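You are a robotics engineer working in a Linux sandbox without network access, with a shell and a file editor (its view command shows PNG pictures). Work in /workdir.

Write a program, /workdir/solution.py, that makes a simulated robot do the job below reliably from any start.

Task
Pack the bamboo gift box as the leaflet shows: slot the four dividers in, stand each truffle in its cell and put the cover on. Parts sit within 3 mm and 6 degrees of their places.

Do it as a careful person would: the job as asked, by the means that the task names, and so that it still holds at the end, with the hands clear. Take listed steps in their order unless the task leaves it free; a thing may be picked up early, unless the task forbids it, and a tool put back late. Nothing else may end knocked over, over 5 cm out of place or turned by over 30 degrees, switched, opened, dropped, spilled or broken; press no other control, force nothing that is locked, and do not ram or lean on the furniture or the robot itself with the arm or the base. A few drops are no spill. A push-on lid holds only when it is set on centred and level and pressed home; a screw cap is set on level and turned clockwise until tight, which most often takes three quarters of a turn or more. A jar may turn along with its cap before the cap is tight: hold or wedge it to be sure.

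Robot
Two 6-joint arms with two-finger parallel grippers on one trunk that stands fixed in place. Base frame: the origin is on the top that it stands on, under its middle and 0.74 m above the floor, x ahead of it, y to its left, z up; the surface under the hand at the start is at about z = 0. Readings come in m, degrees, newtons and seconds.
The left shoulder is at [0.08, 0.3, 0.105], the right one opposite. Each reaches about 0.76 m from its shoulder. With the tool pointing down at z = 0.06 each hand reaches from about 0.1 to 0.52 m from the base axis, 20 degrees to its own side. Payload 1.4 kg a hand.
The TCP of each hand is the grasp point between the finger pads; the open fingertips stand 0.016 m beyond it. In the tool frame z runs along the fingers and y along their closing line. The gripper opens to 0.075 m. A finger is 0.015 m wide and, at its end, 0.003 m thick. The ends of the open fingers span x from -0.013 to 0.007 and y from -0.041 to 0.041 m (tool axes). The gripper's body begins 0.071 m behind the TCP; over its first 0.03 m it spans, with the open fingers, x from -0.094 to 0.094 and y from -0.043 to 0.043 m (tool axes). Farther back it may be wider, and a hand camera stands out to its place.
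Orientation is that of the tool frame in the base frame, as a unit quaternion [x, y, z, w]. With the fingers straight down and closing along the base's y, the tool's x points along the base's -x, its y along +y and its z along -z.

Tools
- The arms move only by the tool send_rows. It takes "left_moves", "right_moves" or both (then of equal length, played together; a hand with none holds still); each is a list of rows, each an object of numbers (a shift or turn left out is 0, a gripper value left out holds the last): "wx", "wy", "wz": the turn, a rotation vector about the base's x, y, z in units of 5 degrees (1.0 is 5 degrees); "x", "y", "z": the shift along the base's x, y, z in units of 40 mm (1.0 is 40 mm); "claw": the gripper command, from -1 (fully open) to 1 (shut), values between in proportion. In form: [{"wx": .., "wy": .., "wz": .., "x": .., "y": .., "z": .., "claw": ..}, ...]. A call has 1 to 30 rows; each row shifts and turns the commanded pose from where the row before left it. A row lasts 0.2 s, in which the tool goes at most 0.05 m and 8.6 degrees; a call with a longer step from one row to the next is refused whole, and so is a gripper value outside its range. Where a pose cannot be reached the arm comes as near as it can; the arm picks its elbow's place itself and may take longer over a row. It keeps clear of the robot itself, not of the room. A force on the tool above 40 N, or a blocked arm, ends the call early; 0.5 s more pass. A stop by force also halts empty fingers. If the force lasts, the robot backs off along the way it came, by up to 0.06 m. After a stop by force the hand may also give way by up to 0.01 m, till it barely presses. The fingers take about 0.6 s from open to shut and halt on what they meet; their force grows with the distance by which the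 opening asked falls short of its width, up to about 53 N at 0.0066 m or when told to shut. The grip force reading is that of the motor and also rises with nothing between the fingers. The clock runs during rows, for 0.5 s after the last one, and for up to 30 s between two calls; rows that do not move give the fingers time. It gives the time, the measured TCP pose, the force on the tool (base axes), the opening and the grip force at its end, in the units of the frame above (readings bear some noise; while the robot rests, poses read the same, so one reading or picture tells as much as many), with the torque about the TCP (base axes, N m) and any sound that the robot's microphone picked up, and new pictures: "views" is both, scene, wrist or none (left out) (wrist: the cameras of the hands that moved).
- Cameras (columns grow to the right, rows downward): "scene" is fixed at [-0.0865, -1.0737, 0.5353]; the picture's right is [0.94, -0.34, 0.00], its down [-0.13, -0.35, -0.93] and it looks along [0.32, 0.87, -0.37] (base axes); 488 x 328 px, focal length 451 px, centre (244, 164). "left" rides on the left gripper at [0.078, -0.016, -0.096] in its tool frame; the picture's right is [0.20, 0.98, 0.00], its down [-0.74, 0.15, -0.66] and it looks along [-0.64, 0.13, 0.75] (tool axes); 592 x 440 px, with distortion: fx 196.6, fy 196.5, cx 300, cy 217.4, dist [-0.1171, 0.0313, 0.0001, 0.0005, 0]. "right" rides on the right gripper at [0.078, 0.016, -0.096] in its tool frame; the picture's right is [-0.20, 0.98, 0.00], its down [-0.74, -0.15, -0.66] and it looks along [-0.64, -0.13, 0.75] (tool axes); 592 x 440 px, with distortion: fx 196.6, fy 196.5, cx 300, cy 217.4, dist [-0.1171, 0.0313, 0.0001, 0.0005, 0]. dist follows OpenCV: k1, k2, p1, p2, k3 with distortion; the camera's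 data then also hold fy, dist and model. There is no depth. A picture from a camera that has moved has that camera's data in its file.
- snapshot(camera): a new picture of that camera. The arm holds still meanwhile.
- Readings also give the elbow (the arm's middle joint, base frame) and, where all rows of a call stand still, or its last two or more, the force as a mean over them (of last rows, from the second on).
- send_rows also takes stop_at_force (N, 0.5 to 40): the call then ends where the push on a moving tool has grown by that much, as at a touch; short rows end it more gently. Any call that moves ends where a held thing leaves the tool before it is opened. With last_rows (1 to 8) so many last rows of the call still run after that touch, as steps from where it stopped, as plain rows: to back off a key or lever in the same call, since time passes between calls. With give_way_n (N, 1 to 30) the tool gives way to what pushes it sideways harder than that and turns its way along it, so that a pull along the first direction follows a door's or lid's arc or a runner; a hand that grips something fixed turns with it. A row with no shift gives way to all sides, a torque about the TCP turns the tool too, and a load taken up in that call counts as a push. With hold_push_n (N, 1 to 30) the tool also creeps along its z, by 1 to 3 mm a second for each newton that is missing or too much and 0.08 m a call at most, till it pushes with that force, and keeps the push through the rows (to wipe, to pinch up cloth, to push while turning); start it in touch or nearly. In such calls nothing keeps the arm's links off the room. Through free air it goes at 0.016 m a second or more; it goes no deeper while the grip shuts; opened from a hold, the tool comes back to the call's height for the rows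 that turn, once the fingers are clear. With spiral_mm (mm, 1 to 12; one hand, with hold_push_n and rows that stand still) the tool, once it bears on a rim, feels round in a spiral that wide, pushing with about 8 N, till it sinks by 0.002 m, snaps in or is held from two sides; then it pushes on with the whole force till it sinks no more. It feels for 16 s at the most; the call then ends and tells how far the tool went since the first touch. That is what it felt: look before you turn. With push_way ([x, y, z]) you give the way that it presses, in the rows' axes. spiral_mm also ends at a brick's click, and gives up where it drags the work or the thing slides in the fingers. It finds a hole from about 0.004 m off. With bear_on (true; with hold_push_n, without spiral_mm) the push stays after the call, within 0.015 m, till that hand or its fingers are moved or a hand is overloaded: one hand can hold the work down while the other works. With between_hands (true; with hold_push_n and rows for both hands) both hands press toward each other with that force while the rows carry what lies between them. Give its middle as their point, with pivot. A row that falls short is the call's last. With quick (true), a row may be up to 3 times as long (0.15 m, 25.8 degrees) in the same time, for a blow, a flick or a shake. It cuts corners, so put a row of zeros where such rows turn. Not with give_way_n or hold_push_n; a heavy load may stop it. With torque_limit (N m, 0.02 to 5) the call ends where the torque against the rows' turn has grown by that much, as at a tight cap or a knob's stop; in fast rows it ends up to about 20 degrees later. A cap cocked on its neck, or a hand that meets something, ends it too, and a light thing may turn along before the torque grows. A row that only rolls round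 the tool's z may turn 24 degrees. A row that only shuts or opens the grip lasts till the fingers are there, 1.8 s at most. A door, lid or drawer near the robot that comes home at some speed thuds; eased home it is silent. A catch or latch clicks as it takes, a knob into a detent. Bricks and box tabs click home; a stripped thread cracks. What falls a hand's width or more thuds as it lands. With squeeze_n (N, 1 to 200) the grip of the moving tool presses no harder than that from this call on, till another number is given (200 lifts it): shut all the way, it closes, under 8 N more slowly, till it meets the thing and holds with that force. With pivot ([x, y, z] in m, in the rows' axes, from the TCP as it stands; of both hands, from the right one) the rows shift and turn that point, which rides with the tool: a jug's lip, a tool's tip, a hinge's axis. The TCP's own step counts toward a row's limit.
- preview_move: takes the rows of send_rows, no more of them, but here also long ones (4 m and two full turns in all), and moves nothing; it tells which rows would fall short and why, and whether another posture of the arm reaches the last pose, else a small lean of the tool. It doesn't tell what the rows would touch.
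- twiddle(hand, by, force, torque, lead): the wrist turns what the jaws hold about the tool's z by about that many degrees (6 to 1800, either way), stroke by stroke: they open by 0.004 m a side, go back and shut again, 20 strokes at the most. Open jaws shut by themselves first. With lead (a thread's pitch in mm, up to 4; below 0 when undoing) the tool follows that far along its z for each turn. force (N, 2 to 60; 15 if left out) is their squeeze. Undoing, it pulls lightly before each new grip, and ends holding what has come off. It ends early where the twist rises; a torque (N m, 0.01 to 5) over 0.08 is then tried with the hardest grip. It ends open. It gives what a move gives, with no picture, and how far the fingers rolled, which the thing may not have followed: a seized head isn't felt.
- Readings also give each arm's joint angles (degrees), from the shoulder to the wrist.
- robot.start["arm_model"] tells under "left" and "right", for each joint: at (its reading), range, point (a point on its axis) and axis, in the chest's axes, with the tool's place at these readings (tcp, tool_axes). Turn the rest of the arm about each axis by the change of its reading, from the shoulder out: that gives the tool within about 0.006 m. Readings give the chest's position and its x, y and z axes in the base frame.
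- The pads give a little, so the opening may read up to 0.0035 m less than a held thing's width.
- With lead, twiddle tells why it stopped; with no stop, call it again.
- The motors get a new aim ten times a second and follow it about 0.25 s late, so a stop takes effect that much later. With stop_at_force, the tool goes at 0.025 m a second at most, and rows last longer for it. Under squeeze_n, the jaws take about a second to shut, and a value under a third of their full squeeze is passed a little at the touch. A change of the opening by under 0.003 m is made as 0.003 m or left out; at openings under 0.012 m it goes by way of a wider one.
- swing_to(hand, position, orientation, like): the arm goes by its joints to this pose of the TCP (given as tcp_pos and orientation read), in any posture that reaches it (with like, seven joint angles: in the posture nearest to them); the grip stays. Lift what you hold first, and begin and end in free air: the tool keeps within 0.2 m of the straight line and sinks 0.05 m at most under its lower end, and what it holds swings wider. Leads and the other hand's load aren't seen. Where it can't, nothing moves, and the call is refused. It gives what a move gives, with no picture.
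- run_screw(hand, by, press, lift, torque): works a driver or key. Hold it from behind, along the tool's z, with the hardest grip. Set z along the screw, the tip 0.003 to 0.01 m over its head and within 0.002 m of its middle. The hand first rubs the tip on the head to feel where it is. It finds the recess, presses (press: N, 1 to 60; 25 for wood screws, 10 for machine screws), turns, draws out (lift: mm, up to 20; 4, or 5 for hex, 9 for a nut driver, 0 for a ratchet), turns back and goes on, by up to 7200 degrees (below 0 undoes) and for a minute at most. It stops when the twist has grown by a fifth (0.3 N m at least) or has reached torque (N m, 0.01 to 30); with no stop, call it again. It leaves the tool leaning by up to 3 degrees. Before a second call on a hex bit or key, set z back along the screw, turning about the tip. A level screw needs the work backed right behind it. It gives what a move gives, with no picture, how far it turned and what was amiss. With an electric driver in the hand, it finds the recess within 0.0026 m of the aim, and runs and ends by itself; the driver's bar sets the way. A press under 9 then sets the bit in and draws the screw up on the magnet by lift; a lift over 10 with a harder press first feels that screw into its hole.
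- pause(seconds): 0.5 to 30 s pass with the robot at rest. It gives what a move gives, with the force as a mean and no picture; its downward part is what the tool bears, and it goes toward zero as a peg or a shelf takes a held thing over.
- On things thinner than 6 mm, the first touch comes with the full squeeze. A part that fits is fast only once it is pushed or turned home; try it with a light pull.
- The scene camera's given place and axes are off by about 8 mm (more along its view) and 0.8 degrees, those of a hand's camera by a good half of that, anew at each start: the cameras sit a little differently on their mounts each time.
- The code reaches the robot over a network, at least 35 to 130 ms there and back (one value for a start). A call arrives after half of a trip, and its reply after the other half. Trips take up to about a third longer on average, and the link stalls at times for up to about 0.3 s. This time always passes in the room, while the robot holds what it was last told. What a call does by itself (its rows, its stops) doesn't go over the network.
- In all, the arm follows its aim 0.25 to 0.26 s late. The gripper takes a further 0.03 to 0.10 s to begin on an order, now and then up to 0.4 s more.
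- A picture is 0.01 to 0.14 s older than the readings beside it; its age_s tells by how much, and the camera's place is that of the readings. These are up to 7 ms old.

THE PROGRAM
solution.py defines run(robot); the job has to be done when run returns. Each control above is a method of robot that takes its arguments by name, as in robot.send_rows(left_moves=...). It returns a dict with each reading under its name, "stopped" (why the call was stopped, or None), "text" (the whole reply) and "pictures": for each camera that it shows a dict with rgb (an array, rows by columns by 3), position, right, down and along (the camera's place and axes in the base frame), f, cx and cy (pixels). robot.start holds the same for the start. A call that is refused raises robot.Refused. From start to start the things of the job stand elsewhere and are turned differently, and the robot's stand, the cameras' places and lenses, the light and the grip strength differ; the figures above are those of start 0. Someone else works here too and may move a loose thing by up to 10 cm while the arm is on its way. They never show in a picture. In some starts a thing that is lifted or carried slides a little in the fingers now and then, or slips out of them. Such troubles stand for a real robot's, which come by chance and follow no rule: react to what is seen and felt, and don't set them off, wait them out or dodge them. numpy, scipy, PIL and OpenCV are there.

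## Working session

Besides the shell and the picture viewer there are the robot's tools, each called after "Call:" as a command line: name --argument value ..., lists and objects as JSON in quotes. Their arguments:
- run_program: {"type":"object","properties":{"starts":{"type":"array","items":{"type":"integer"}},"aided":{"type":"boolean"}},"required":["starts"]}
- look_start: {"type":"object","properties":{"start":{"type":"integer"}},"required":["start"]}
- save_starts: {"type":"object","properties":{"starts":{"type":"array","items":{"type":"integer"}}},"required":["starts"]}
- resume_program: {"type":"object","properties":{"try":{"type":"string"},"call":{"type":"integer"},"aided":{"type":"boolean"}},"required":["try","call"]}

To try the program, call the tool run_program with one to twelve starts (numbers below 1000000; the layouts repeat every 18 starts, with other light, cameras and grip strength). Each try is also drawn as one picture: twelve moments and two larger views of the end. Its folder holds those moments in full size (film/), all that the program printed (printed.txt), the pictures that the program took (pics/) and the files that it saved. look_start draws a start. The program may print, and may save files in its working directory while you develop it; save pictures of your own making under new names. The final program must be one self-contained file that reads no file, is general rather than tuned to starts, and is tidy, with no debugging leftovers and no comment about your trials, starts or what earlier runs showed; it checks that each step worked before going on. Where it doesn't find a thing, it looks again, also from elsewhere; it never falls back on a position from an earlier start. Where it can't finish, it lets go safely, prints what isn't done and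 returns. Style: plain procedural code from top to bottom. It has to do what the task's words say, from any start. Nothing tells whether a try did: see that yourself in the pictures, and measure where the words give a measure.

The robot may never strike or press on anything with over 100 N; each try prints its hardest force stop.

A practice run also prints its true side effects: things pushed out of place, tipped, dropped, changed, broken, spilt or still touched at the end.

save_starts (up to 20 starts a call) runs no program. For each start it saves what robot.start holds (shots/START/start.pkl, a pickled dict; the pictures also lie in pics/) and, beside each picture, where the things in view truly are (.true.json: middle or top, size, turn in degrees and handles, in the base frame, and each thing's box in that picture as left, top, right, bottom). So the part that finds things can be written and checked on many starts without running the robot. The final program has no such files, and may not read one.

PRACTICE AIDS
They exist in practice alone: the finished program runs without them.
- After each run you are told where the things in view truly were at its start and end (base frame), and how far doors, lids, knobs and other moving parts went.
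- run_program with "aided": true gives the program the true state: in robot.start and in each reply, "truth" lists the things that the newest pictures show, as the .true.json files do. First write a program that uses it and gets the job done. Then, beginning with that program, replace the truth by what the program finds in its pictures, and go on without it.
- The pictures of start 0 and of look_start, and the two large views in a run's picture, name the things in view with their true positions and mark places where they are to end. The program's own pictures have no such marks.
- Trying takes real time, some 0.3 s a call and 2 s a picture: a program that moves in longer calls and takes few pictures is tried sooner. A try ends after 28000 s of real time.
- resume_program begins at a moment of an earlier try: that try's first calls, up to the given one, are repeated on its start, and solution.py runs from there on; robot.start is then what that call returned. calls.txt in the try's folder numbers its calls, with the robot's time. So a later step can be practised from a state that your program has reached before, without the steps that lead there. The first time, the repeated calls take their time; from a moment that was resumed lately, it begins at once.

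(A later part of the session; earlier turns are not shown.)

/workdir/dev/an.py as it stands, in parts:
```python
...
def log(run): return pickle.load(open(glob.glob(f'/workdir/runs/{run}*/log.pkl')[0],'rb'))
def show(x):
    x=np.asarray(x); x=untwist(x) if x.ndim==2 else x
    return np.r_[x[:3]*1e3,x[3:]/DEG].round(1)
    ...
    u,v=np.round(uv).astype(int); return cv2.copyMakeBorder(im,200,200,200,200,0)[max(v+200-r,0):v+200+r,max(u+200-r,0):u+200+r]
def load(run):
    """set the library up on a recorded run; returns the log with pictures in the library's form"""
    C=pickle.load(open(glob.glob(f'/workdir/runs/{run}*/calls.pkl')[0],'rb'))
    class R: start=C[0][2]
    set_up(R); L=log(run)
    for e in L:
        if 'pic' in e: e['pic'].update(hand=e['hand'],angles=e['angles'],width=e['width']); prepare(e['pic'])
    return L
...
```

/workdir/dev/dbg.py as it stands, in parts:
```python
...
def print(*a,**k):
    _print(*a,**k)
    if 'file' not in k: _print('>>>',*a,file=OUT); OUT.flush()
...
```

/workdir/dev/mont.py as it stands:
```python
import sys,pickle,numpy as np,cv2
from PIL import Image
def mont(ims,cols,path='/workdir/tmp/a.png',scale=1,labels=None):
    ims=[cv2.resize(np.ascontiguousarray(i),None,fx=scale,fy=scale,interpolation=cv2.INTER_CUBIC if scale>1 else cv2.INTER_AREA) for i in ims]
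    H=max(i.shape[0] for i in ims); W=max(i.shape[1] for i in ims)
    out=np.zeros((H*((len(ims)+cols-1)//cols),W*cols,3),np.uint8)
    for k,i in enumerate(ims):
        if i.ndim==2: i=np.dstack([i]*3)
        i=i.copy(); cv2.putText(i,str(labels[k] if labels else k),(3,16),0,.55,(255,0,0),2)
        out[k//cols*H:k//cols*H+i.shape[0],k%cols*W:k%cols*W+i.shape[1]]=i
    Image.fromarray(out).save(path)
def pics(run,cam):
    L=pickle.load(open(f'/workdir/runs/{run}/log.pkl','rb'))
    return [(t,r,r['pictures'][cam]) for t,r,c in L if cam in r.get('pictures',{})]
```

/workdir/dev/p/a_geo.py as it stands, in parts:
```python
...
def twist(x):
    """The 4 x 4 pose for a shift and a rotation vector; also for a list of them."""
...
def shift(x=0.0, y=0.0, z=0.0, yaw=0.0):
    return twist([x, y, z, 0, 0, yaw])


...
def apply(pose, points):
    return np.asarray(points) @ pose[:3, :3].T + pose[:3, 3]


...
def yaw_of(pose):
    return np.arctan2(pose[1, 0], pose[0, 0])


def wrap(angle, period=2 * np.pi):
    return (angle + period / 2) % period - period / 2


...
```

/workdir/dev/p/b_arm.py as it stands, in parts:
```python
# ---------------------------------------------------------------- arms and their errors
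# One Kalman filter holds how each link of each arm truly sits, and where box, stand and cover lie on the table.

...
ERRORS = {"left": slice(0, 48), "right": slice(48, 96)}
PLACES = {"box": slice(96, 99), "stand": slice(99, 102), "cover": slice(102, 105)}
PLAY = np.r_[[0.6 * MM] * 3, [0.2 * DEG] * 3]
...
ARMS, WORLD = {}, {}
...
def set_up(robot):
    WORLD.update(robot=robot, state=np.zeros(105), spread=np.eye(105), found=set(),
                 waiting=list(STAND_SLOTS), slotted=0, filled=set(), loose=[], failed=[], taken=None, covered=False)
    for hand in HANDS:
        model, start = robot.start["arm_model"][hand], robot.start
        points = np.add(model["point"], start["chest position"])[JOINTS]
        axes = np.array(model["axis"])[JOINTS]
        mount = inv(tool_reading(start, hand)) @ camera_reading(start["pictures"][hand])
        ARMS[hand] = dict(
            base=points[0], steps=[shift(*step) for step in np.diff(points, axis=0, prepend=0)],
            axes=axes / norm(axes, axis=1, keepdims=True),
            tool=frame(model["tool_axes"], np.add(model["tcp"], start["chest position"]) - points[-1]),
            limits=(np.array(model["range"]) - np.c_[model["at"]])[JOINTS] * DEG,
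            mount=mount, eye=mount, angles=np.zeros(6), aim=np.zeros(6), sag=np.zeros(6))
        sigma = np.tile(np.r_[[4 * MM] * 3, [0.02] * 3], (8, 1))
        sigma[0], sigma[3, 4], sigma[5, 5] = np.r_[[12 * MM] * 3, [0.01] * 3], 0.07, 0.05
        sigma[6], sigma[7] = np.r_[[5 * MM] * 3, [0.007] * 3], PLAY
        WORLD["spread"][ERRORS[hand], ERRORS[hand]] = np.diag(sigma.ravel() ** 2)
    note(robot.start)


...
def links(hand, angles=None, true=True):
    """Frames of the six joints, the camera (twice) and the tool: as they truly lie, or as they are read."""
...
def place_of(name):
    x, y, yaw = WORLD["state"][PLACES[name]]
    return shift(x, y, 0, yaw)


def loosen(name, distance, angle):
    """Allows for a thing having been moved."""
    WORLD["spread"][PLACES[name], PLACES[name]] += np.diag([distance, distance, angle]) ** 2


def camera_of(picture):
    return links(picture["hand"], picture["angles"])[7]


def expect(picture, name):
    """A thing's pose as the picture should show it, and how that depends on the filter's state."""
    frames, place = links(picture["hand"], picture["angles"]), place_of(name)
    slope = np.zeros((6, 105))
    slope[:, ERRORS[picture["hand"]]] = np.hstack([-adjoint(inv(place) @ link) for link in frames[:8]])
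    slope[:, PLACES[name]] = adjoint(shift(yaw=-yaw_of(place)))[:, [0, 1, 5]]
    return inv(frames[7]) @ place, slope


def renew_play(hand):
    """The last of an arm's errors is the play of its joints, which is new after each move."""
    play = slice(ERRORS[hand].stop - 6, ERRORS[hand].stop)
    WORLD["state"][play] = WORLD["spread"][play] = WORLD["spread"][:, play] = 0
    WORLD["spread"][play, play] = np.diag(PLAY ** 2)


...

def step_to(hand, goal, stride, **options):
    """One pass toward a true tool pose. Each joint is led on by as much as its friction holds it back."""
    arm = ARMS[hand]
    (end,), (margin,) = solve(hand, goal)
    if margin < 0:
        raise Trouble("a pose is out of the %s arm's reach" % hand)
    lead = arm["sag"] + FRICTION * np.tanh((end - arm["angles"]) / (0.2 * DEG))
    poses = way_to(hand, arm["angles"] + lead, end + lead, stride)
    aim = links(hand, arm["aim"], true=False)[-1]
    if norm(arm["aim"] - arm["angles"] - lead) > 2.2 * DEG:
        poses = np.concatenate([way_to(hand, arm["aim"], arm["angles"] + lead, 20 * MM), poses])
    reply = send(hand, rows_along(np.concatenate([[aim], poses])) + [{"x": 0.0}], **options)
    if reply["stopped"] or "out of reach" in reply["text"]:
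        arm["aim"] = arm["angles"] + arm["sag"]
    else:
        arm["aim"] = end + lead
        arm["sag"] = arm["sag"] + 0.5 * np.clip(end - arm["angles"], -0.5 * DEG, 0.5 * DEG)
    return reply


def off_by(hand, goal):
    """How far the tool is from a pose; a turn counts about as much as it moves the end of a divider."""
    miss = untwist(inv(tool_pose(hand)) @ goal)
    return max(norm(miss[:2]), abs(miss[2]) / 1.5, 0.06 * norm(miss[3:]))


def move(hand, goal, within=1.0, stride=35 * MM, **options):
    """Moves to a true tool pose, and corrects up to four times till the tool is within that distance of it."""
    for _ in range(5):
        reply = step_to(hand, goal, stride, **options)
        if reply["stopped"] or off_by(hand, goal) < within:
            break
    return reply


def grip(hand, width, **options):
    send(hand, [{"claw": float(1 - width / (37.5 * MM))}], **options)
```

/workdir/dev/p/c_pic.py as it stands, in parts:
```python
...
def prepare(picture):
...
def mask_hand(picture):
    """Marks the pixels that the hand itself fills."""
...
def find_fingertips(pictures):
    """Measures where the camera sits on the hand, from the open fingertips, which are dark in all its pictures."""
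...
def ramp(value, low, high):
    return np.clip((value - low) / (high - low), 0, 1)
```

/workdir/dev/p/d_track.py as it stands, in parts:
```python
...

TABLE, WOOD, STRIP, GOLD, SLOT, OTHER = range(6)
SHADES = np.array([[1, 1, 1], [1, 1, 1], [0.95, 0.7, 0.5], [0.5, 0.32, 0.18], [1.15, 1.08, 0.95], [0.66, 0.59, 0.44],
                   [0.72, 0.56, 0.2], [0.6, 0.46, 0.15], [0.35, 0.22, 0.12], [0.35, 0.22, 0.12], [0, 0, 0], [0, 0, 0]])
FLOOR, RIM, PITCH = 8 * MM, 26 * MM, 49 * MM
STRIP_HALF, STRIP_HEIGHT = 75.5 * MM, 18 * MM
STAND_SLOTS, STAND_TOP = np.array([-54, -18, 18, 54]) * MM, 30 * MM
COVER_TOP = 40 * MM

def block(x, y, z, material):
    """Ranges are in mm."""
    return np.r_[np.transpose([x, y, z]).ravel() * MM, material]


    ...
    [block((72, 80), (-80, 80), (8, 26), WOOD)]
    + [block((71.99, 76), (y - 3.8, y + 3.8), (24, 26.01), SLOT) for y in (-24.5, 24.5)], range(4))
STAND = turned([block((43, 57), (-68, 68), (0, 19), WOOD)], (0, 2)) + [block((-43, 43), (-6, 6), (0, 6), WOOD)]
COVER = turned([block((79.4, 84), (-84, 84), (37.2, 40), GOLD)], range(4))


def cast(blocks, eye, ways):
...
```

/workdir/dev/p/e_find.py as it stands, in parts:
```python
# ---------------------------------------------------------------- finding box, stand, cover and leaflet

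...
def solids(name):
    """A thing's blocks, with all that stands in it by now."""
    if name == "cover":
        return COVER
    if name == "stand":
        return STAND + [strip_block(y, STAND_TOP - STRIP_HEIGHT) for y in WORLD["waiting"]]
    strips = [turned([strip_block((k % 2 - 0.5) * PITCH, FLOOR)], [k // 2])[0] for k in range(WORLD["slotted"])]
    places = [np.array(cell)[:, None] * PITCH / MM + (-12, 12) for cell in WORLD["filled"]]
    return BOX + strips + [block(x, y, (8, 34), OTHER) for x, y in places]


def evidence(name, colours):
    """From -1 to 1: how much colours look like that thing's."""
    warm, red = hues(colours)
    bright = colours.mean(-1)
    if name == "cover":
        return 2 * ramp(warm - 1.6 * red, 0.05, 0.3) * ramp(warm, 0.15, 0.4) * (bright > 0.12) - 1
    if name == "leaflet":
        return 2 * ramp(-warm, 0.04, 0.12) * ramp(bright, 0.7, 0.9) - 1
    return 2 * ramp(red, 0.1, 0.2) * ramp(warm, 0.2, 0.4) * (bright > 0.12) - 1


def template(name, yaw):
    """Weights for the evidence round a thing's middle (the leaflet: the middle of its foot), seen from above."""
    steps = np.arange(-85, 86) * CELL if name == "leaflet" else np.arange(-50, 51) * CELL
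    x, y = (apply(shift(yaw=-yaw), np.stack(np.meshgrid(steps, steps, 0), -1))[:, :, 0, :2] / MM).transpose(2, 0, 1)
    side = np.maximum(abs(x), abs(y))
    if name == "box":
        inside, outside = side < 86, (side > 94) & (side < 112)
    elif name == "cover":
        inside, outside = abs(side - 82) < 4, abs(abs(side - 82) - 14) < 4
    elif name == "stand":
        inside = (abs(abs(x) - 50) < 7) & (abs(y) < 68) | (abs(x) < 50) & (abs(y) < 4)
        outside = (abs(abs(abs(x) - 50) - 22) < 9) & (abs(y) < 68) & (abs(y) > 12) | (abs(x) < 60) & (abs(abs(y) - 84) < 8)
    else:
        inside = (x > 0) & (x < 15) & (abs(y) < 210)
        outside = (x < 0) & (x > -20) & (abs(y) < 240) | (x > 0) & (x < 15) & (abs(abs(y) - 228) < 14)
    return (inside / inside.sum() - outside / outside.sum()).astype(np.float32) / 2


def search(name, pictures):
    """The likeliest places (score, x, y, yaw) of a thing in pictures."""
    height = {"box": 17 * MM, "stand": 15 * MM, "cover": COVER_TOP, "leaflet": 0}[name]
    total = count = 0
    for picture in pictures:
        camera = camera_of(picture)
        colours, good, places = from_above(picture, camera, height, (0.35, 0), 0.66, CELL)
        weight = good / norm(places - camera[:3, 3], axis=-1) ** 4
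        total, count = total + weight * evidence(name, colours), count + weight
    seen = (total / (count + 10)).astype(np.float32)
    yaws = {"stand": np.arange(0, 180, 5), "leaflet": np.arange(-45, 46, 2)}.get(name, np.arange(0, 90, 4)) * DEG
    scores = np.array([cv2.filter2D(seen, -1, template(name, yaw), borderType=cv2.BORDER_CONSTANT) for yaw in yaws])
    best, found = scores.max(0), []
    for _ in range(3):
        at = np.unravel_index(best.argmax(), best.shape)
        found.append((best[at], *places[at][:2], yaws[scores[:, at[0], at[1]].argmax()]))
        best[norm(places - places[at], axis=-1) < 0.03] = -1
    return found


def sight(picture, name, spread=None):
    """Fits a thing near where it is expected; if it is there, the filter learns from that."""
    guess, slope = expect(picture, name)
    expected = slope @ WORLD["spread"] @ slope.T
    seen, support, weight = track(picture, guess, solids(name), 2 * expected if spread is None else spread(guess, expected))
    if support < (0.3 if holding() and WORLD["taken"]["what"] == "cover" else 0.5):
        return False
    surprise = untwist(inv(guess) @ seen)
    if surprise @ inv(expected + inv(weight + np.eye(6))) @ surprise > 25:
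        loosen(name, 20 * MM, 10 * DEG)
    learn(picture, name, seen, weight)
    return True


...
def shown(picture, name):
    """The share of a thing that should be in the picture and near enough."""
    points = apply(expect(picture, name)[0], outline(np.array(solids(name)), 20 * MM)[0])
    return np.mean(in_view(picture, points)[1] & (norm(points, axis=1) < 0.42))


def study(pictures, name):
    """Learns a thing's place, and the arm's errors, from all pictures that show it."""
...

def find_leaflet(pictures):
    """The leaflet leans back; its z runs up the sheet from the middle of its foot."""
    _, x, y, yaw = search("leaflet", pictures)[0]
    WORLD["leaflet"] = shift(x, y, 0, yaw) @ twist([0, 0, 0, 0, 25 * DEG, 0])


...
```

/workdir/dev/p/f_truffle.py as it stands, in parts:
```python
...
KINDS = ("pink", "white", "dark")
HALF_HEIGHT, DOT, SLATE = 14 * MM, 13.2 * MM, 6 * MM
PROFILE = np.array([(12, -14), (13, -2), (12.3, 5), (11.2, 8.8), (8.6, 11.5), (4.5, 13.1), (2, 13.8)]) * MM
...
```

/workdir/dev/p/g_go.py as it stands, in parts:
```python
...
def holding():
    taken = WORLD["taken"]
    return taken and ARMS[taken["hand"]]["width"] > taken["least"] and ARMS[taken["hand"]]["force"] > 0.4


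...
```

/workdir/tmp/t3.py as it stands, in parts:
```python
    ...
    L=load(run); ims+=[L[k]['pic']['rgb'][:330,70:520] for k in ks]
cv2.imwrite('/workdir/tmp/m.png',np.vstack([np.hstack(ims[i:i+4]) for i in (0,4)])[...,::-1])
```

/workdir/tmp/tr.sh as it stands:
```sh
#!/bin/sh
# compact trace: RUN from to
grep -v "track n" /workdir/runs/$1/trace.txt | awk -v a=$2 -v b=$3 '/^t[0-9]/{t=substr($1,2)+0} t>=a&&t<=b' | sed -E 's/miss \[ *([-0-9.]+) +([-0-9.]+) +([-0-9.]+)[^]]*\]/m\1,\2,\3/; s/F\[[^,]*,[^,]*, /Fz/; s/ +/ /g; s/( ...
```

```bash
cd /workdir; tmp/tr.sh 025_start1 70 260 | head -100; cat > tmp/t1.py <<'E'
exec(open('/workdir/dev/an.py').read())
L=log('025_start1'); last=None
for k,e in enumerate(L[:80]):
    d=[t for t in e['truth'] if 'divider' in t['name'] and abs(t['centre'][1])<.13]; b=[t for t in e['truth'] if 'gift' in t['name']]
    if d and b:
        B=shift(*b[0]['centre'][:2],0,b[0]['yaw']*DEG)
        print(k,e['time'],e['tag'][:16],[(list((apply(inv(B),t['centre'])*1e3).round().astype(int).tolist()),round(t['yaw']-b[0]['yaw']),t.get('tilt')) for t in d][:3])
E
python tmp/t1.py | head -40
```

```text
t70.6 c38 close_in x1 to [157.9 191.2 56. ] m1.1,0.,-1.1 Fz-1.0] w19.0 
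t72.5 c40 close_in x1 to [157.9 191.2 34. ] m0.3,0.3,0.2 Fz2.1] w19.0 
t73.7 c42 grip left 0 -> 2.0 force 54.0
t75.2 c44 put_divider x1 to [158. 191.4 49. ] m-2.6,-0.,-0.2 Fz-1.6] w2.0 
t76.5 c45 rise x1 to [158.3 194. 90. ] m0.5,0.6,0.3 Fz-2.8] w2.0 
t80.6 c47 travel x1 to [216. -79.2 90. ] m-0.6,1.5,1.3 Fz-1.9] w2.0 
t82.1 c49 close_in x1 to [215.1 -79. 72. ] m0.4,0.1,-1.1 Fz0.5] w2.0 
t83.4 c51 close_in x1 to [212.2 -79.1 58. ] m0.2,0.4,-1.1 Fz1.1] w2.0 
t85.6 c54 close_in x2 to [211.5 -79.3 58. ] m0.9,-0.2,-0.7 Fz-0.8] w2.0 
t86.8 c56 close_in x1 to [210.8 -79.5 58. ] m0.3,-0.3,-0.5 Fz0.5] w2.0 
t90.2 c60 close_in x3 to [210.2 -79.4 50.5] m-0.4,-0.2,-0.3 Fz0.5] w2.0 
t95.6 c66 close_in x5 to [210. -79. 46.] m-0.2,0.9,0.3 Fz0.1] w2.0 
t96.8 c68 close_in x1 to [210.2 -78.8 46. ] m-0.2,0.6,0. Fz4.7] w2.0 
t102.0 c74 close_in x5 to [210.7 -78.8 46. ] m-0.7,-0.4,-0.1 Fz3.0] w2.0 
t103.5 c76 close_in x1 to [210.5 -79.1 40. ] m-0.2,-0.9,1.3 Fz6.0] w2.0 
t104.9 c78 slot_in x1 to [210.3 -79. 34. ] m-0.1,-1.1,3.9 Fz10.4] w2.0 
t106.3 c79 slot_in x1 to [210.3 -79. 29.5] m-0.4,-1.4,7.3 Fz20.4] w2.0 
>>> Trying again, as the divider doesn't go down into its slots
t107.8 c81 rise x1 to [209.5 -77.9 90. ] m0.2,0.4,-9.1 Fz-2.7] w2.0 
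t110.8 c82 travel x1 to [217.7 -54.8 125. ] m-1.5,0.4,-3. Fz2.1] w2.0 
t114.0 c84 travel x1 to [213.9 -79.8 90. ] m0.3,-0.7,-0.5 Fz1.0] w2.0 
t115.4 c86 close_in x1 to [215.1 -79.6 72. ] m0.2,1.8,-0.8 Fz1.4] w2.0 
t116.7 c88 close_in x1 to [215.5 -79.5 72. ] m-0.1,-0.8,-2.6 Fz0.9] w2.0 
t117.9 c90 close_in x1 to [215.3 -79.4 72. ] m0.5,-1.1,-2.4 Fz-1.8] w2.0 
t119.2 c92 close_in x1 to [213.2 -79.3 58. ] m-0.1,0.7,-0.6 Fz0.6] w2.0 
t122.3 c96 close_in x3 to [211.9 -80. 58. ] m-0.2,-0.9,-0.9 Fz-1.3] w2.0 
t127.9 c102 close_in x5 to [210.6 -80. 50.5] m0.7,0.5,0.1 Fz1.3] w2.0 
t129.3 c104 close_in x1 to [210.7 -80.1 46. ] m0.1,0.6,0.6 Fz1.4] w2.0 
t130.7 c106 close_in x1 to [210.6 -79.9 40. ] m-0.2,-0.2,0.2 Fz1.9] w2.0 
t132.2 c108 slot_in x1 to [210.5 -80. 34. ] m-0.6,-0.2,4.4 Fz10.4] w2.0 
t133.5 c109 slot_in x1 to [210.5 -80. 29.5] m-0.7,-0.6,7.2 Fz17.9] w2.0 
>>> Trying again, as the divider doesn't go down into its slots
t135.0 c111 rise x1 to [209.5 -79.1 90. ] m-0.6,-1.2,-5.6 Fz-2.5] w2.0 
t138.0 c112 travel x1 to [217.6 -55.8 125. ] m-1.2,-0.,-3.8 Fz2.0] w2.0 
t141.3 c114 travel x1 to [213.6 -80. 90. ] m-1.5,-1.,-2.3 Fz0.4] w2.0 
t142.7 c116 close_in x1 to [214.8 -79.7 72. ] m-0.8,1.5,0.7 Fz1.7] w2.0 
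t143.9 c118 close_in x1 to [215.4 -79.3 72. ] m0.4,-0.5,-0.7 Fz0.9] w2.0 
t147.2 c122 close_in x3 to [213.5 -79.3 58. ] m0.,0.5,0.6 Fz-1.7] w2.0 
t148.6 c124 close_in x1 to [212.4 -79.3 50.5] m0.3,0.2,-0.1 Fz0.7] w2.0 
t150.1 c126 close_in x1 to [211.9 -79.7 46. ] m0.1,-0.9,0.6 Fz0.5] w2.0 
t151.5 c128 close_in x1 to [211.5 -79.8 40. ] m0.3,-0.2,0.4 Fz-0.7] w2.0 
t152.9 c130 slot_in x1 to [211.8 -79.7 34. ] m-0.4,-0.4,4.2 Fz11.5] w2.0 
t154.3 c131 slot_in x1 to [211.8 -79.7 29.5] m-1.3,-0.3,7.3 Fz19.7] w2.0 
>>> Trying again, as the divider doesn't go down into its slots
t155.8 c133 rise x1 to [210.3 -79.3 90. ] m-1.3,0.,-7.7 Fz-2.1] w2.0 
t158.9 c134 travel x1 to [218.2 -55.5 125. ] m-2.,-0.7,-3.7 Fz2.2] w2.0 
t162.1 c136 travel x1 to [214.1 -80. 90. ] m-0.1,-1.1,-1.2 Fz-1.6] w2.0 
t164.5 c139 close_in x2 to [214.7 -79.9 72. ] m0.6,-0.6,-1.1 Fz-1.6] w2.0 
t165.8 c141 close_in x1 to [212.3 -79.6 58. ] m0.1,0.8,-0.6 Fz0.7] w2.0 
t170.2 c146 close_in x4 to [211.6 -80.1 50.5] m-0.4,0.4,-0.3 Fz-1.9] w2.0 
t173.3 c150 close_in x3 to [211.1 -79.9 50.5] m-0.3,0.4,-0.4 Fz-0.6] w2.0 
t177.5 c155 close_in x4 to [211.1 -80. 50.5] m-0.,-0.6,-1. Fz-0.6] w2.0 
t181.7 c160 close_in x4 to [211.4 -80.1 50.5] m0.3,-0.3,-0.1 Fz1.2] w2.0 
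t183.0 c162 close_in x1 to [211.8 -79.6 50.5] m0.5,0.2,0.1 Fz0.0] w2.0 
t185.4 c165 close_in x2 to [212.5 -79.4 46. ] m-0.5,-0.2,-0.3 Fz-0.8] w2.0 
t186.6 c167 close_in x1 to [212.9 -79.3 46. ] m0.7,-0.3,0.3 Fz-1.3] w2.0 
t188.1 c169 close_in x1 to [213.2 -79.4 40. ] m0.4,1.,1.8 Fz2.3] w2.0 
t189.4 c171 close_in x1 to [213.3 -79.2 40. ] m-0.1,0.3,-0.6 Fz3.9] w2.0 
t190.8 c173 slot_in x1 to [213. -79.3 34. ] m-0.3,0.2,3.7 Fz10.6] w2.0 
t192.2 c174 slot_in x1 to [213. -79.3 29.5] m-1.1,0.2,6.6 Fz17.1] w2.0 
>>> Trouble: the divider doesn't go down into its slots
t193.7 c176 rise x1 to [211.5 -79.6 94.4] m-0.,-2.6,-7.3 Fz-2.0] w2.0 
t197.7 c177 travel x1 to [157.7 191.2 94.4] m1.6,-3.7,-1. Fz1.7] w2.0 
t202.8 c182 give_back x5 to [157.7 191.2 49.4] m-0.4,0.1,0.6 Fz0.8] w2.0 
t204.4 c183 give_back x1 to [157.7 191.2 35.4] m-2.1,2.,3.9 Fz22.3] w2.0 
t206.6 c184 grip left 19 -> 19.0 force 0.1
t208.2 c185 rise x1 to [156.9 193.2 90. ] m-0.4,1.6,-2.6 Fz-2.5] w19.0 
t211.0 c186 travel x1 to [217.7 176.7 125. ] m0.3,-0.5,-1.8 Fz-2.3] w19.0 
t214.1 c188 travel x1 to [190.4 185.9 90. ] m0.8,-0.9,-1.4 Fz1.4] w19.0 
t214.9 c189 grip left 19 -> 19.0 force 0.0
t216.3 c190 close_in x1 to [190.4 185.9 56. ] m1.,1.,-0.1 Fz1.1] w19.0 
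t217.5 c192 close_in x1 to [191. 185.5 56. ] m0.6,0.6,-0.2 Fz-0.4] w19.0 
t218.8 c194 close_in x1 to [191.4 185.6 56. ] m0.3,0.7,-0.1 Fz-0.9] w19.0 
t220.6 c196 close_in x1 to [191.7 185.8 34. ] m-0.3,0.8,0.4 Fz1.8] w19.0 
t221.9 c198 close_in x1 to [191.8 185.9 34. ] m0.4,0.5,-0.6 Fz0.1] w19.0 
t223.2 c200 grip left 0 -> 2.0 force 54.0
t224.6 c202 put_divider x1 to [191.6 185.5 48.6] m-1.6,0.2,-0.2 Fz-3.1] w2.0 
t226.0 c203 rise x1 to [191.6 187.1 90. ] m-0.7,0.5,-0.4 Fz-2.5] w2.0 
t230.1 c205 travel x1 to [214.8 -79.7 90. ] m0.1,0.4,0. Fz-2.3] w2.0 
t231.5 c207 close_in x1 to [213.9 -80.1 72. ] m-0.2,-0.1,-1.4 Fz1.0] w2.0 
t232.7 c209 close_in x1 to [210.9 -80.6 58. ] m-0.,0.4,-0.1 Fz0.4] w2.0 
t238.2 c215 close_in x5 to [209.9 -80.9 50.5] m0.7,0.4,0.2 Fz-1.5] w2.0 
t239.4 c217 close_in x1 to [209.9 -80.9 50.5] m0.3,0.2,-0.3 Fz-0.1] w2.0 
t240.7 c219 close_in x1 to [210.1 -80.8 50.5] m0.1,0.2,-0.4 Fz0.6] w2.0 
t241.9 c221 close_in x1 to [210.1 -80.8 50.5] m0.1,0.2,-0.4 Fz-0.2] w2.0 
t243.1 c223 close_in x1 to [210.1 -80.8 50.5] m-0.3,-0.2,-0.3 Fz-0.4] w2.0 
t246.5 c227 close_in x3 to [210.2 -80.6 46. ] m-0.,0.7,1.4 Fz0.0] w2.0 
t247.7 c229 close_in x1 to [210.2 -80.5 46. ] m-0.3,0.4,0.3 Fz4.6] w2.0 
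t249.2 c231 close_in x1 to [210. -80.6 40. ] m-0.1,0.6,2.1 Fz5.0] w2.0 
t250.4 c233 close_in x1 to [209.9 -80.6 40. ] m0.2,0.5,1.8 Fz5.7] w2.0 
t251.8 c235 slot_in x1 to [209.9 -80.4 34. ] m-0.3,0.4,3.5 Fz14.0] w2.4 
t253.0 c236 slot_in x1 to [209.9 -80.4 29.5] m-0.4,-0.1,6.5 Fz21.2] w2.4 
>>> Trying again, as the divider doesn't go down into its slots
t254.5 c238 rise x1 to [209. -80.4 90. ] m-0.,-0.7,-8.5 Fz-2.4] w2.4 
t257.4 c239 travel x1 to [217.2 -56.3 125. ] m-0.2,-0.4,-4.6 Fz-1.4] w2.0 
20 80.6 locate<slot_in [([26, -2, 75], 89, 0)]
21 82.1 locate<close_in [([24, -1, 57], 90, 1)]
22 83.4 locate<close_in [([25, -1, 43], 90, 0)]
23 85.6 locate<close_in [([24, -2, 44], 90, 0)]
24 86.8 locate<close_in [([24, -3, 44], 90, 0)]
25 90.2 locate<close_in [([24, -4, 37], 90, 0)]
26 95.6 locate<close_in [([25, -5, 34], 90, 1)]
27 96.8 locate<close_in [([24, -5, 33], 90, 1)]
28 102.0 locate<close_in [([23, -4, 33], 90, 2)]
29 103.5 locate<close_in [([23, -4, 29], 90, 5)]
30 106.3 slot_in<<lambda> [([23, -4, 26], 90, 7)]
31 110.8 locate<visit [([2, -1, 108], 26, 2)]
32 114.0 locate<slot_in [([24, -1, 77], 89, 7)]
33 115.4 locate<close_in [([26, 0, 58], 90, 7)]
34 116.7 locate<close_in [([24, -1, 56], 90, 7)]
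35 117.9 locate<close_in [([23, 0, 56], 90, 7)]
36 119.2 locate<close_in [([24, 0, 44], 90, 7)]
37 122.3 locate<close_in [([23, -2, 44], 90, 7)]
38 127.9 locate<close_in [([24, -3, 38], 90, 7)]
39 129.3 locate<close_in [([25, -3, 34], 90, 7)]
40 130.7 locate<close_in [([24, -3, 27], 90, 7)]
41 133.5 slot_in<<lambda> [([24, -4, 26], 90, 7)]
42 138.0 locate<visit [([2, 0, 108], 26, 2)]
43 141.3 locate<slot_in [([23, -3, 75], 89, 7)]
44 142.7 locate<close_in [([26, -2, 60], 90, 7)]
45 143.9 locate<close_in [([23, 0, 58], 90, 7)]
46 147.2 locate<close_in [([25, -1, 46], 90, 7)]
47 148.6 locate<close_in [([23, -2, 38], 90, 7)]
48 150.1 locate<close_in [([23, -2, 34], 90, 7)]
49 151.5 locate<close_in [([24, -3, 28], 90, 7)]
50 154.3 slot_in<<lambda> [([24, -3, 26], 90, 7)]
51 158.9 locate<visit [([1, 2, 108], 27, 2)]
52 162.1 locate<slot_in [([23, -1, 77], 89, 7)]
53 164.5 locate<close_in [([24, 0, 57], 90, 7)]
54 165.8 locate<close_in [([24, -1, 45], 90, 7)]
55 170.2 locate<close_in [([25, -3, 38], 90, 7)]
56 173.3 locate<close_in [([24, -4, 37], 90, 7)]
57 177.5 locate<close_in [([24, -4, 37], 90, 7)]
58 181.7 locate<close_in [([24, -3, 38], 90, 7)]
59 183.0 locate<close_in [([24, -3, 38], 90, 7)]
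```

```bash
cd /workdir; tmp/tr.sh 025_start7 1015 1030; cat > tmp/t1.py <<'E'
exec(open('/workdir/dev/an.py').read())
C=pickle.load(open('/workdir/runs/025_start7/calls.pkl','rb')); L=load('025_start7')
for i in (839,840): 
    r=C[i][2]; print(i,C[i][0],r['text'][:900] if i==840 else (r.get('left_tcp_pos'),r.get('left_joint angles')))
e=[e for e in L if e['call']<840][-1]; print(show(e['world']['leaflet']))
print(np.array([[v for v in row.values()] for row in C[840][1]['left_moves'][:-1]]).round(2)[::3])
E
python tmp/t1.py
```

```text
t1016.9 c837 pick_truffle x5 to [ 288.6 -155.4 65.2] m-3.5,0.2,-4.8 Fz1.0] w41.5 
 see_again white pic281 None
>>> Trouble: a white truffle isn't where it was
t1018.9 c839 rise x1 to [ 287.6 -153.2 90. ] m-1.7,-0.4,1.1 Fz1.2] w41.5 
t1023.3 c840 travel x1 to [446.4 403.5 130. ] m31.,110.2,-1.2 Fz6.0] w41.5 stopped in row 19 (left hand): the force on t
>>> Trouble: the left arm was stopped on its way
t1025.0 c841 travel x1 to [446.4 403.5 130. ] m2.3,4.,-4. Fz2.4] w41.5 
t1027.6 c843 travel x1 to [435.9 163.2 130. ] m3.4,5.,0.3 Fz1.4] w41.5 
839 send_rows ([0.2887, -0.1657, 0.0929], [63.2, 56.9, 0.0, 27.3, 76.0, 89.3, 5.4])
840 send_rows time_s: 1023.3
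left_tcp_pos: [0.4875, 0.2881, 0.1288]
left_orientation: [-0.008, 0.997, 0.0, 0.08]
left_wrist_force: [2.8, 1.4, 6.0]
left_torque: [-0.05, -0.48, 0.15]
left_grip_width: 0.0415
left_gripper_force: 1.1
left_joint angles: [1.5, 39.7, 0.0, 49.1, 81.9, 90.2, 2.3]
left_elbow: [0.2491, 0.2951, 0.3079]
right_tcp_pos: [0.2244, -0.5086, 0.1116]
right_orientation: [0.448, 0.894, 0.005, 0.016]
right_wrist_force: [0.5, -0.7, 0.2]
right_torque: [0.0, 0.02, 0.0]
right_grip_width: 0.0314
right_gripper_force: 0.0
right_joint angles: [-52.7, 7.0, 0.0, 100.0, 71.6, 88.7, 0.6]
right_elbow: [0.092, -0.3408, 0.3669]
left joints allow a turn about the tool's z of: [120.0, -120.0]
chest position: [0.0, 0.0, 0.105]
chest axes: [[1.0, 0.0001, 0.0001], [-0.0001, 1.0, 0.0], [-0.0001, 0.0, 1.0]]
stops so far: 1, the hardest at 43 N
stopped in row 19 (left hand): the force on the tool passed its limit 
[440.   42.    0.   -0.2  25.    1. ]
[[ 0.7  0.6  0.   0.2  0.   0.7]
 [ 0.6  0.6  0.1  0.1  0.1  0.7]
 [ 0.4  0.7  0.1  0.1  0.1  0.7]
 [ 0.2  0.7  0.1  0.1  0.1  0.7]
 [ 0.1  0.7  0.1  0.   0.1  0.7]
 [-0.1  0.7  0.1  0.   0.1  0.7]
 [-0.2  0.7  0.1 -0.   0.1  0.7]]
```

```bash
cd /workdir; cat > tmp/t1.py <<'E'
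exec(open('/workdir/dev/an.py').read())
import os
for f in sorted(glob.glob('/workdir/runs/*/log.pkl')):
    try:
        L=pickle.load(open(f,'rb')); e=L[-1]; print(f.split('/')[-2],show(e['world']['leaflet']))
    except Exception as x: pass
ims=[cv2.imread(glob.glob(f'/workdir/shots/{s}/pics/*scene.png')[0])[60:300,130:470] for s in range(18)]
for s,im in enumerate(ims): ims[s]=np.ascontiguousarray(im); cv2.putText(ims[s],str(s),(4,18),0,.7,(0,0,255),2)
cv2.imwrite('/workdir/tmp/m.png',np.vstack([np.hstack(ims[i:i+6]) for i in (0,6,12)]))
E
python tmp/t1.py; ls shots/5/pics
```

```text
013_start2 [572.  -54.    0.    0.2  25.   -1. ]
013_start3 [ 536.  -129.     0.    -0.2   25.     1. ]
013_start4 [518.   15.    0.    1.1  25.   -4.9]
024_start0 [548.  -27.    0.   -0.7  25.    3. ]
024_start1 [ 554.  -120.     0.     0.7   25.    -3. ]
024_start7 [440.   42.    0.   -0.2  25.    1. ]
025_start0 [548.  -27.    0.   -0.7  25.    3. ]
025_start1 [ 554.  -120.     0.     0.7   25.    -3. ]
025_start7 [440.   42.    0.   -0.2  25.    1. ]
025_start8 [557.   63.    0.   -0.7  25.    3. ]
000_left.json
000_left.png
000_right.json
000_right.png
000_scene.json
000_scene.png
```

View /workdir/tmp/m.png

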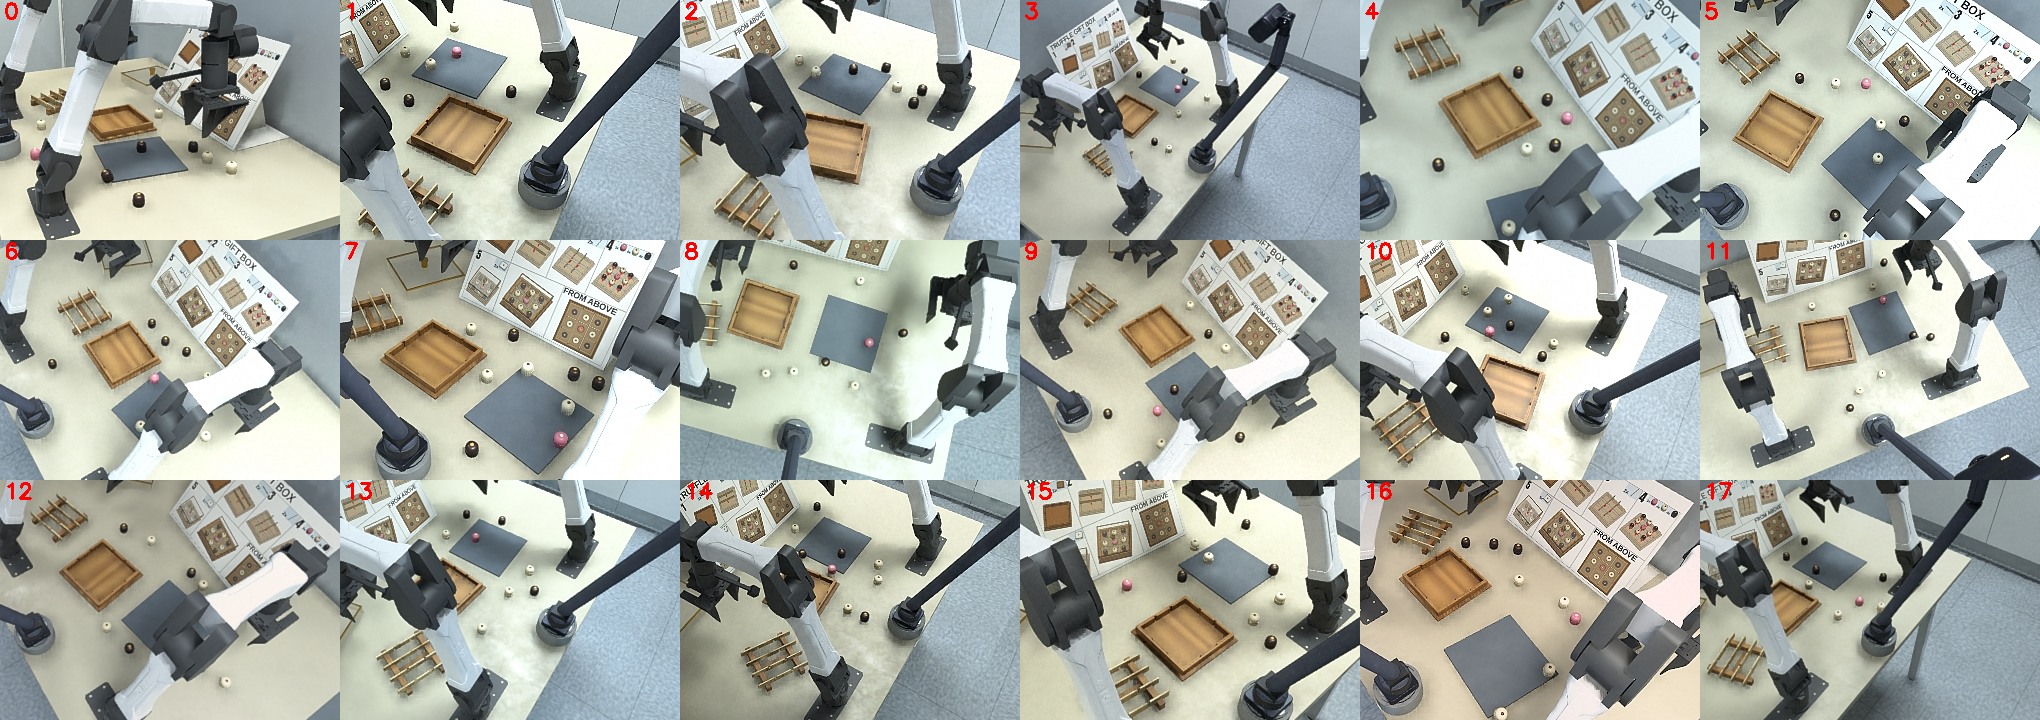

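```bash
cd /workdir/dev; cp -r p p_025; python - <<'E'
import re
def sub(f,a,b,n=1):
    s=open('p/'+f+'.py').read(); assert s.count(a)>=1,(f,a); open('p/'+f+'.py','w').write(s.replace(a,b) if n==0 else s.replace(a,b,n))
# --- arm
sub('b_arm','and where box, stand and cover lie on the table.','and where the larger things lie on the table.')
sub('b_arm','"cover": slice(102, 105)}','"cover": slice(102, 105), "slate": slice(105, 108)}\nSIZE = 108')
sub('b_arm','np.zeros(105), spread=np.eye(105), found=set(),','np.zeros(SIZE), spread=np.eye(SIZE), found=set(), leaflet=leaflet_at(0.42, 0.05, 0),')
sub('b_arm','(6, 105)','(6, SIZE)'); sub('b_arm','np.eye(105)','np.eye(SIZE)')
sub('b_arm','''def step_to(hand, goal, stride, **options):''','''def presses(hand):
    return WORLD["reply"][hand + "_wrist_force"][2] > 11


def step_to(hand, goal, stride):''')
sub('b_arm','''[{"x": 0.0}], **options)''','''[{"x": 0.0}])''')
sub('b_arm','''        arm["sag"] = arm["sag"] + 0.5 * np.clip''','''        if not presses(hand):
            arm["sag"] = arm["sag"] + 0.5 * np.clip''')
s=open('p/b_arm.py').read(); i=s.index('def move('); j=s.index('def grip(')
s=s[:i]+'''def move(hand, goal, within=1.0, stride=35 * MM):
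    """Moves to a true tool pose, and corrects up to four times till the tool is that near it. False if it is stopped."""
    for _ in range(5):
        stopped = step_to(hand, goal, stride)["stopped"]
        if stopped and "left the tool" not in stopped:
            return False
        if not stopped and (off_by(hand, goal) < within or presses(hand)):
            break
    return True


'''+s[j:]
open('p/b_arm.py','w').write(s)
# --- track
sub('d_track','SLOT, OTHER = range(6)','SLOT, STONE, OTHER = range(7)')
sub('d_track','[0.35, 0.22, 0.12], [0.35, 0.22, 0.12], [0, 0, 0], [0, 0, 0]])','[0.35, 0.22, 0.12], [0.35, 0.22, 0.12],\n                   [0.55, 0.62, 0.74], [0.25, 0.28, 0.33], [0, 0, 0], [0, 0, 0]])')
sub('d_track','COVER_TOP = 40 * MM','COVER_TOP, SLATE_TOP, SLATE_HALF = 40 * MM, 6 * MM, 95 * MM')
sub('d_track','range(4))\n\n\ndef cast','range(4))\nSLATE = [block((-95, 95), (-95, 95), (0, 6), STONE)]\n\n\ndef cast')
# --- find
sub('e_find','finding box, stand, cover and leaflet','finding box, stand, cover, slate and leaflet')
sub('e_find','''    if name == "cover":
        return COVER
''','''    if name in ("cover", "slate"):
        return COVER if name == "cover" else SLATE
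''')
sub('e_find','''    if name == "leaflet":
        return 2''','''    if name == "slate":
        return 2 * ramp(-warm, 0.1, 0.18) * ramp(bright, 1, 0.85) - 1
    if name == "leaflet":
        return 2''')
sub('e_find','''    elif name == "cover":
        inside''','''    elif name == "slate":
        inside, outside = side < 92, (side > 100) & (side < 125)
    elif name == "cover":
        inside''')
sub('e_find','"cover": COVER_TOP, "leaflet": 0}','"cover": COVER_TOP, "slate": SLATE_TOP, "leaflet": 0}')
sub('e_find','''(0.3 if holding() and WORLD["taken"]["what"] == "cover" else 0.5)''','''(0.3 if WORLD["taken"] and WORLD["taken"]["what"] == "cover" else 0.5)''')
sub('e_find','''def find_leaflet(pictures):
    """The leaflet leans back; its z runs up the sheet from the middle of its foot."""
    _, x, y, yaw = search("leaflet", pictures)[0]
    WORLD["leaflet"] = shift(x, y, 0, yaw) @ twist([0, 0, 0, 0, 25 * DEG, 0])
''','''def look_about(hand):
    """A picture; where it shows the box or the slate, the arm's errors are learnt anew from them."""
    picture = look(hand)
    for name in ("box", "slate"):
        if name in WORLD["found"] and shown(picture, name) > 0.35:
            loosen(name, 0.3 * MM, 0.1 * DEG)
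            sight(picture, name)
    return picture


def leaflet_at(x, y, yaw):
    """The leaflet leans back; its z runs up the sheet from the middle of its foot."""
    return shift(x, y, 0, yaw) @ twist([0, 0, 0, 0, 25 * DEG, 0])
''')
sub('f_truffle','HALF_HEIGHT, DOT, SLATE = 14 * MM, 13.2 * MM, 6 * MM','HALF_HEIGHT, DOT = 14 * MM, 13.2 * MM')
s=open('p/f_truffle.py').read(); s=re.sub(r'\bSLATE\b','SLATE_TOP',s); open('p/f_truffle.py','w').write(s)
E
cat > /workdir/tmp/mkset.py <<'E'
# replays logged pictures through the present filter; close views of truffles with truth -> tmp/tset.pkl
exec(open('/workdir/dev/an.py').read())
import time
S=[]
for run in sys.argv[1:]:
    L=load(run); sv=L[:14]; P={h:[e['pic'] for e in sv if e['hand']==h] for h in HANDS}; t0=time.time()
    for h in HANDS:
        find_fingertips(P[h])
        for n in {'left':('box','stand','cover'),'right':('slate','box')}[h]: 
            if not study(P[h],n): print('not found',n)
    WORLD['leaflet']=L[-1]['world']['leaflet']
    sl=[t for e in L for t in e['truth'] if 'slate' in t['name']]; bx=[t for e in L for t in e['truth'] if 'gift' in t['name']][0]
    print(run,'slate off',(place_of('slate')[:3,3]-sl[0]['centre'])[:2]*1e3 if sl else None,'box off',(place_of('box')[:3,3]-bx['centre'])[:2]*1e3,'t',round(time.time()-t0))
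    S.append(dict(survey=[(camera_of(e['pic']),e['pic']) for e in sv],run=run,places={n:place_of(n) for n in PLACES},leaflet=WORLD['leaflet'],truth=[e['truth'] for e in sv]))
    for k,e in enumerate(L):
        if k<14: continue
        p=e['pic']; h=e['hand']; mask_hand(p); ARMS[h]['angles']=e['angles']; renew_play(h); WORLD.update({a:e['world'][a] for a in('waiting','slotted','filled')})
        seen=e.get('seen',[])[:1]
        if e['tag'].startswith('locate') and (seen or k%2==0):
            n='box' if shown(p,'box')>shown(p,'stand') else 'stand'; loosen(n,.001,.006); sight(p,n)
        elif seen or e['tag'].startswith('survey'):
            look=lambda h:p; look_about(h)
        for who,kind,near,r in seen:
            T=[t for t in e['truth'] if kind in t['name']]
            t=min(T,key=lambda t:norm(t['centre']-near)) if T else None
            if t and norm(t['centre']-near)>.035: t=None
            b=[t for t in e['truth'] if 'gift' in t['name']]; rel=None
            if b and t:
                b=b[0]; B=shift(*b['centre'][:2],0,yaw_of(place_of('box'))+wrap(b['yaw']*DEG-yaw_of(place_of('box')),np.pi/2)); rel=apply(place_of('box')@inv(B),t['centre'])
            near2=apply(camera_of(p)@inv(e['cam']),near)
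            S.append(dict(run=run[2]+run[-1],k=k,who=who,kind=kind,near=near2,old=r,true=t,rel=rel,cam=camera_of(p),oldcam=e['cam'],places={n:place_of(n) for n in PLACES},pic=p,tool=links(h,e['angles'])[-1]))
pickle.dump(S,open('/workdir/tmp/tset%s.pkl'%sys.argv[1][-1],'wb')); print(len(S))
E
cd /workdir; (python tmp/mkset.py 025_start0 025_start7 > tmp/o1 2>&1 &  python tmp/mkset.py 025_start8 013_start2 013_start3 013_start4 > tmp/o2 2>&1; wait); cat tmp/o1 tmp/o2
```

```text
025_start8 slate off [-11.2  -0.6] box off [-12.8   0.6] t 10
013_start2 slate off [6.  0.2] box off [6.  0.4] t 8
013_start3 slate off [12.9 -1.5] box off [10.3  0.2] t 8
013_start4 slate off [-6.3  0.2] box off [-10.5   0.8] t 9
245
```

```bash
cd /workdir; sleep 20; cat tmp/o1; ls -la tmp/tset*.pkl; free -g | head -2
```

```text
-rw-r--r-- 1 agent agent  533650281 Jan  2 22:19 tmp/tset.pkl
-rw-r--r-- 1 agent agent 1238550810 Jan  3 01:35 tmp/tset8.pkl
               total        used        free      shared  buff/cache   available
Mem:               3           0           2           0           0           3
```

```bash
cd /workdir; rm tmp/tset*.pkl; python - <<'E'
s=open('dev/an.py').read()
s=s.replace("def load(run):","""class Pic(dict):
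    def __missing__(s,k):
        if k=='image':
            if len(Pic.live)>20: Pic.live.pop(0).pop('image',None)
            m=s.get('mask'); prepare(s); Pic.live.append(s)
            if m is not None: s['mask']=m
            return s['image']
        if k=='mask': mask_hand(s); return s['mask']
        raise KeyError(k)
Pic.live=[]
def pad(x): return np.r_[x,np.zeros(SIZE-len(x))]
def load(run):""")
s=s.replace("e['pic'].update(hand=e['hand'],angles=e['angles'],width=e['width']); prepare(e['pic'])","e['pic']=Pic(e['pic'],hand=e['hand'],angles=e['angles'],width=e['width']); e['state']=pad(e['state'])")
open('dev/an.py','w').write(s)
s=open('tmp/mkset.py').read()
s=s.replace("pickle.dump(S,open('/workdir/tmp/tset%s.pkl'%sys.argv[1][-1],'wb'))","[p.pop('image',0) for p in Pic.live]; pickle.dump(S,open('/workdir/tmp/tset%s.pkl'%sys.argv[1][-1],'wb'))")
open('tmp/mkset.py','w').write(s)
E
(python tmp/mkset.py 025_start0 025_start7 > tmp/o1 2>&1 &  python tmp/mkset.py 025_start8 013_start2 013_start3 013_start4 > tmp/o2 2>&1; wait); cat tmp/o1 tmp/o2; ls -la tmp/tset*
```

```text
025_start0 slate off [ 3.  -2.9] box off [ 3.2 -2. ] t 13
025_start7 slate off [-8.  -0.3] box off [-8.5 -0.6] t 12
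162
025_start8 slate off [-11.2  -0.6] box off [-12.8   0.6] t 10
013_start2 slate off [6.  0.2] box off [6.  0.4] t 15
013_start3 slate off [12.9 -1.5] box off [10.3  0.2] t 14
013_start4 slate off [-6.3  0.2] box off [-10.5   0.8] t 9
245
-rw-r--r-- 1 agent agent 196336741 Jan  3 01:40 tmp/tset0.pkl
-rw-r--r-- 1 agent agent 310186502 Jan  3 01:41 tmp/tset8.pkl
```

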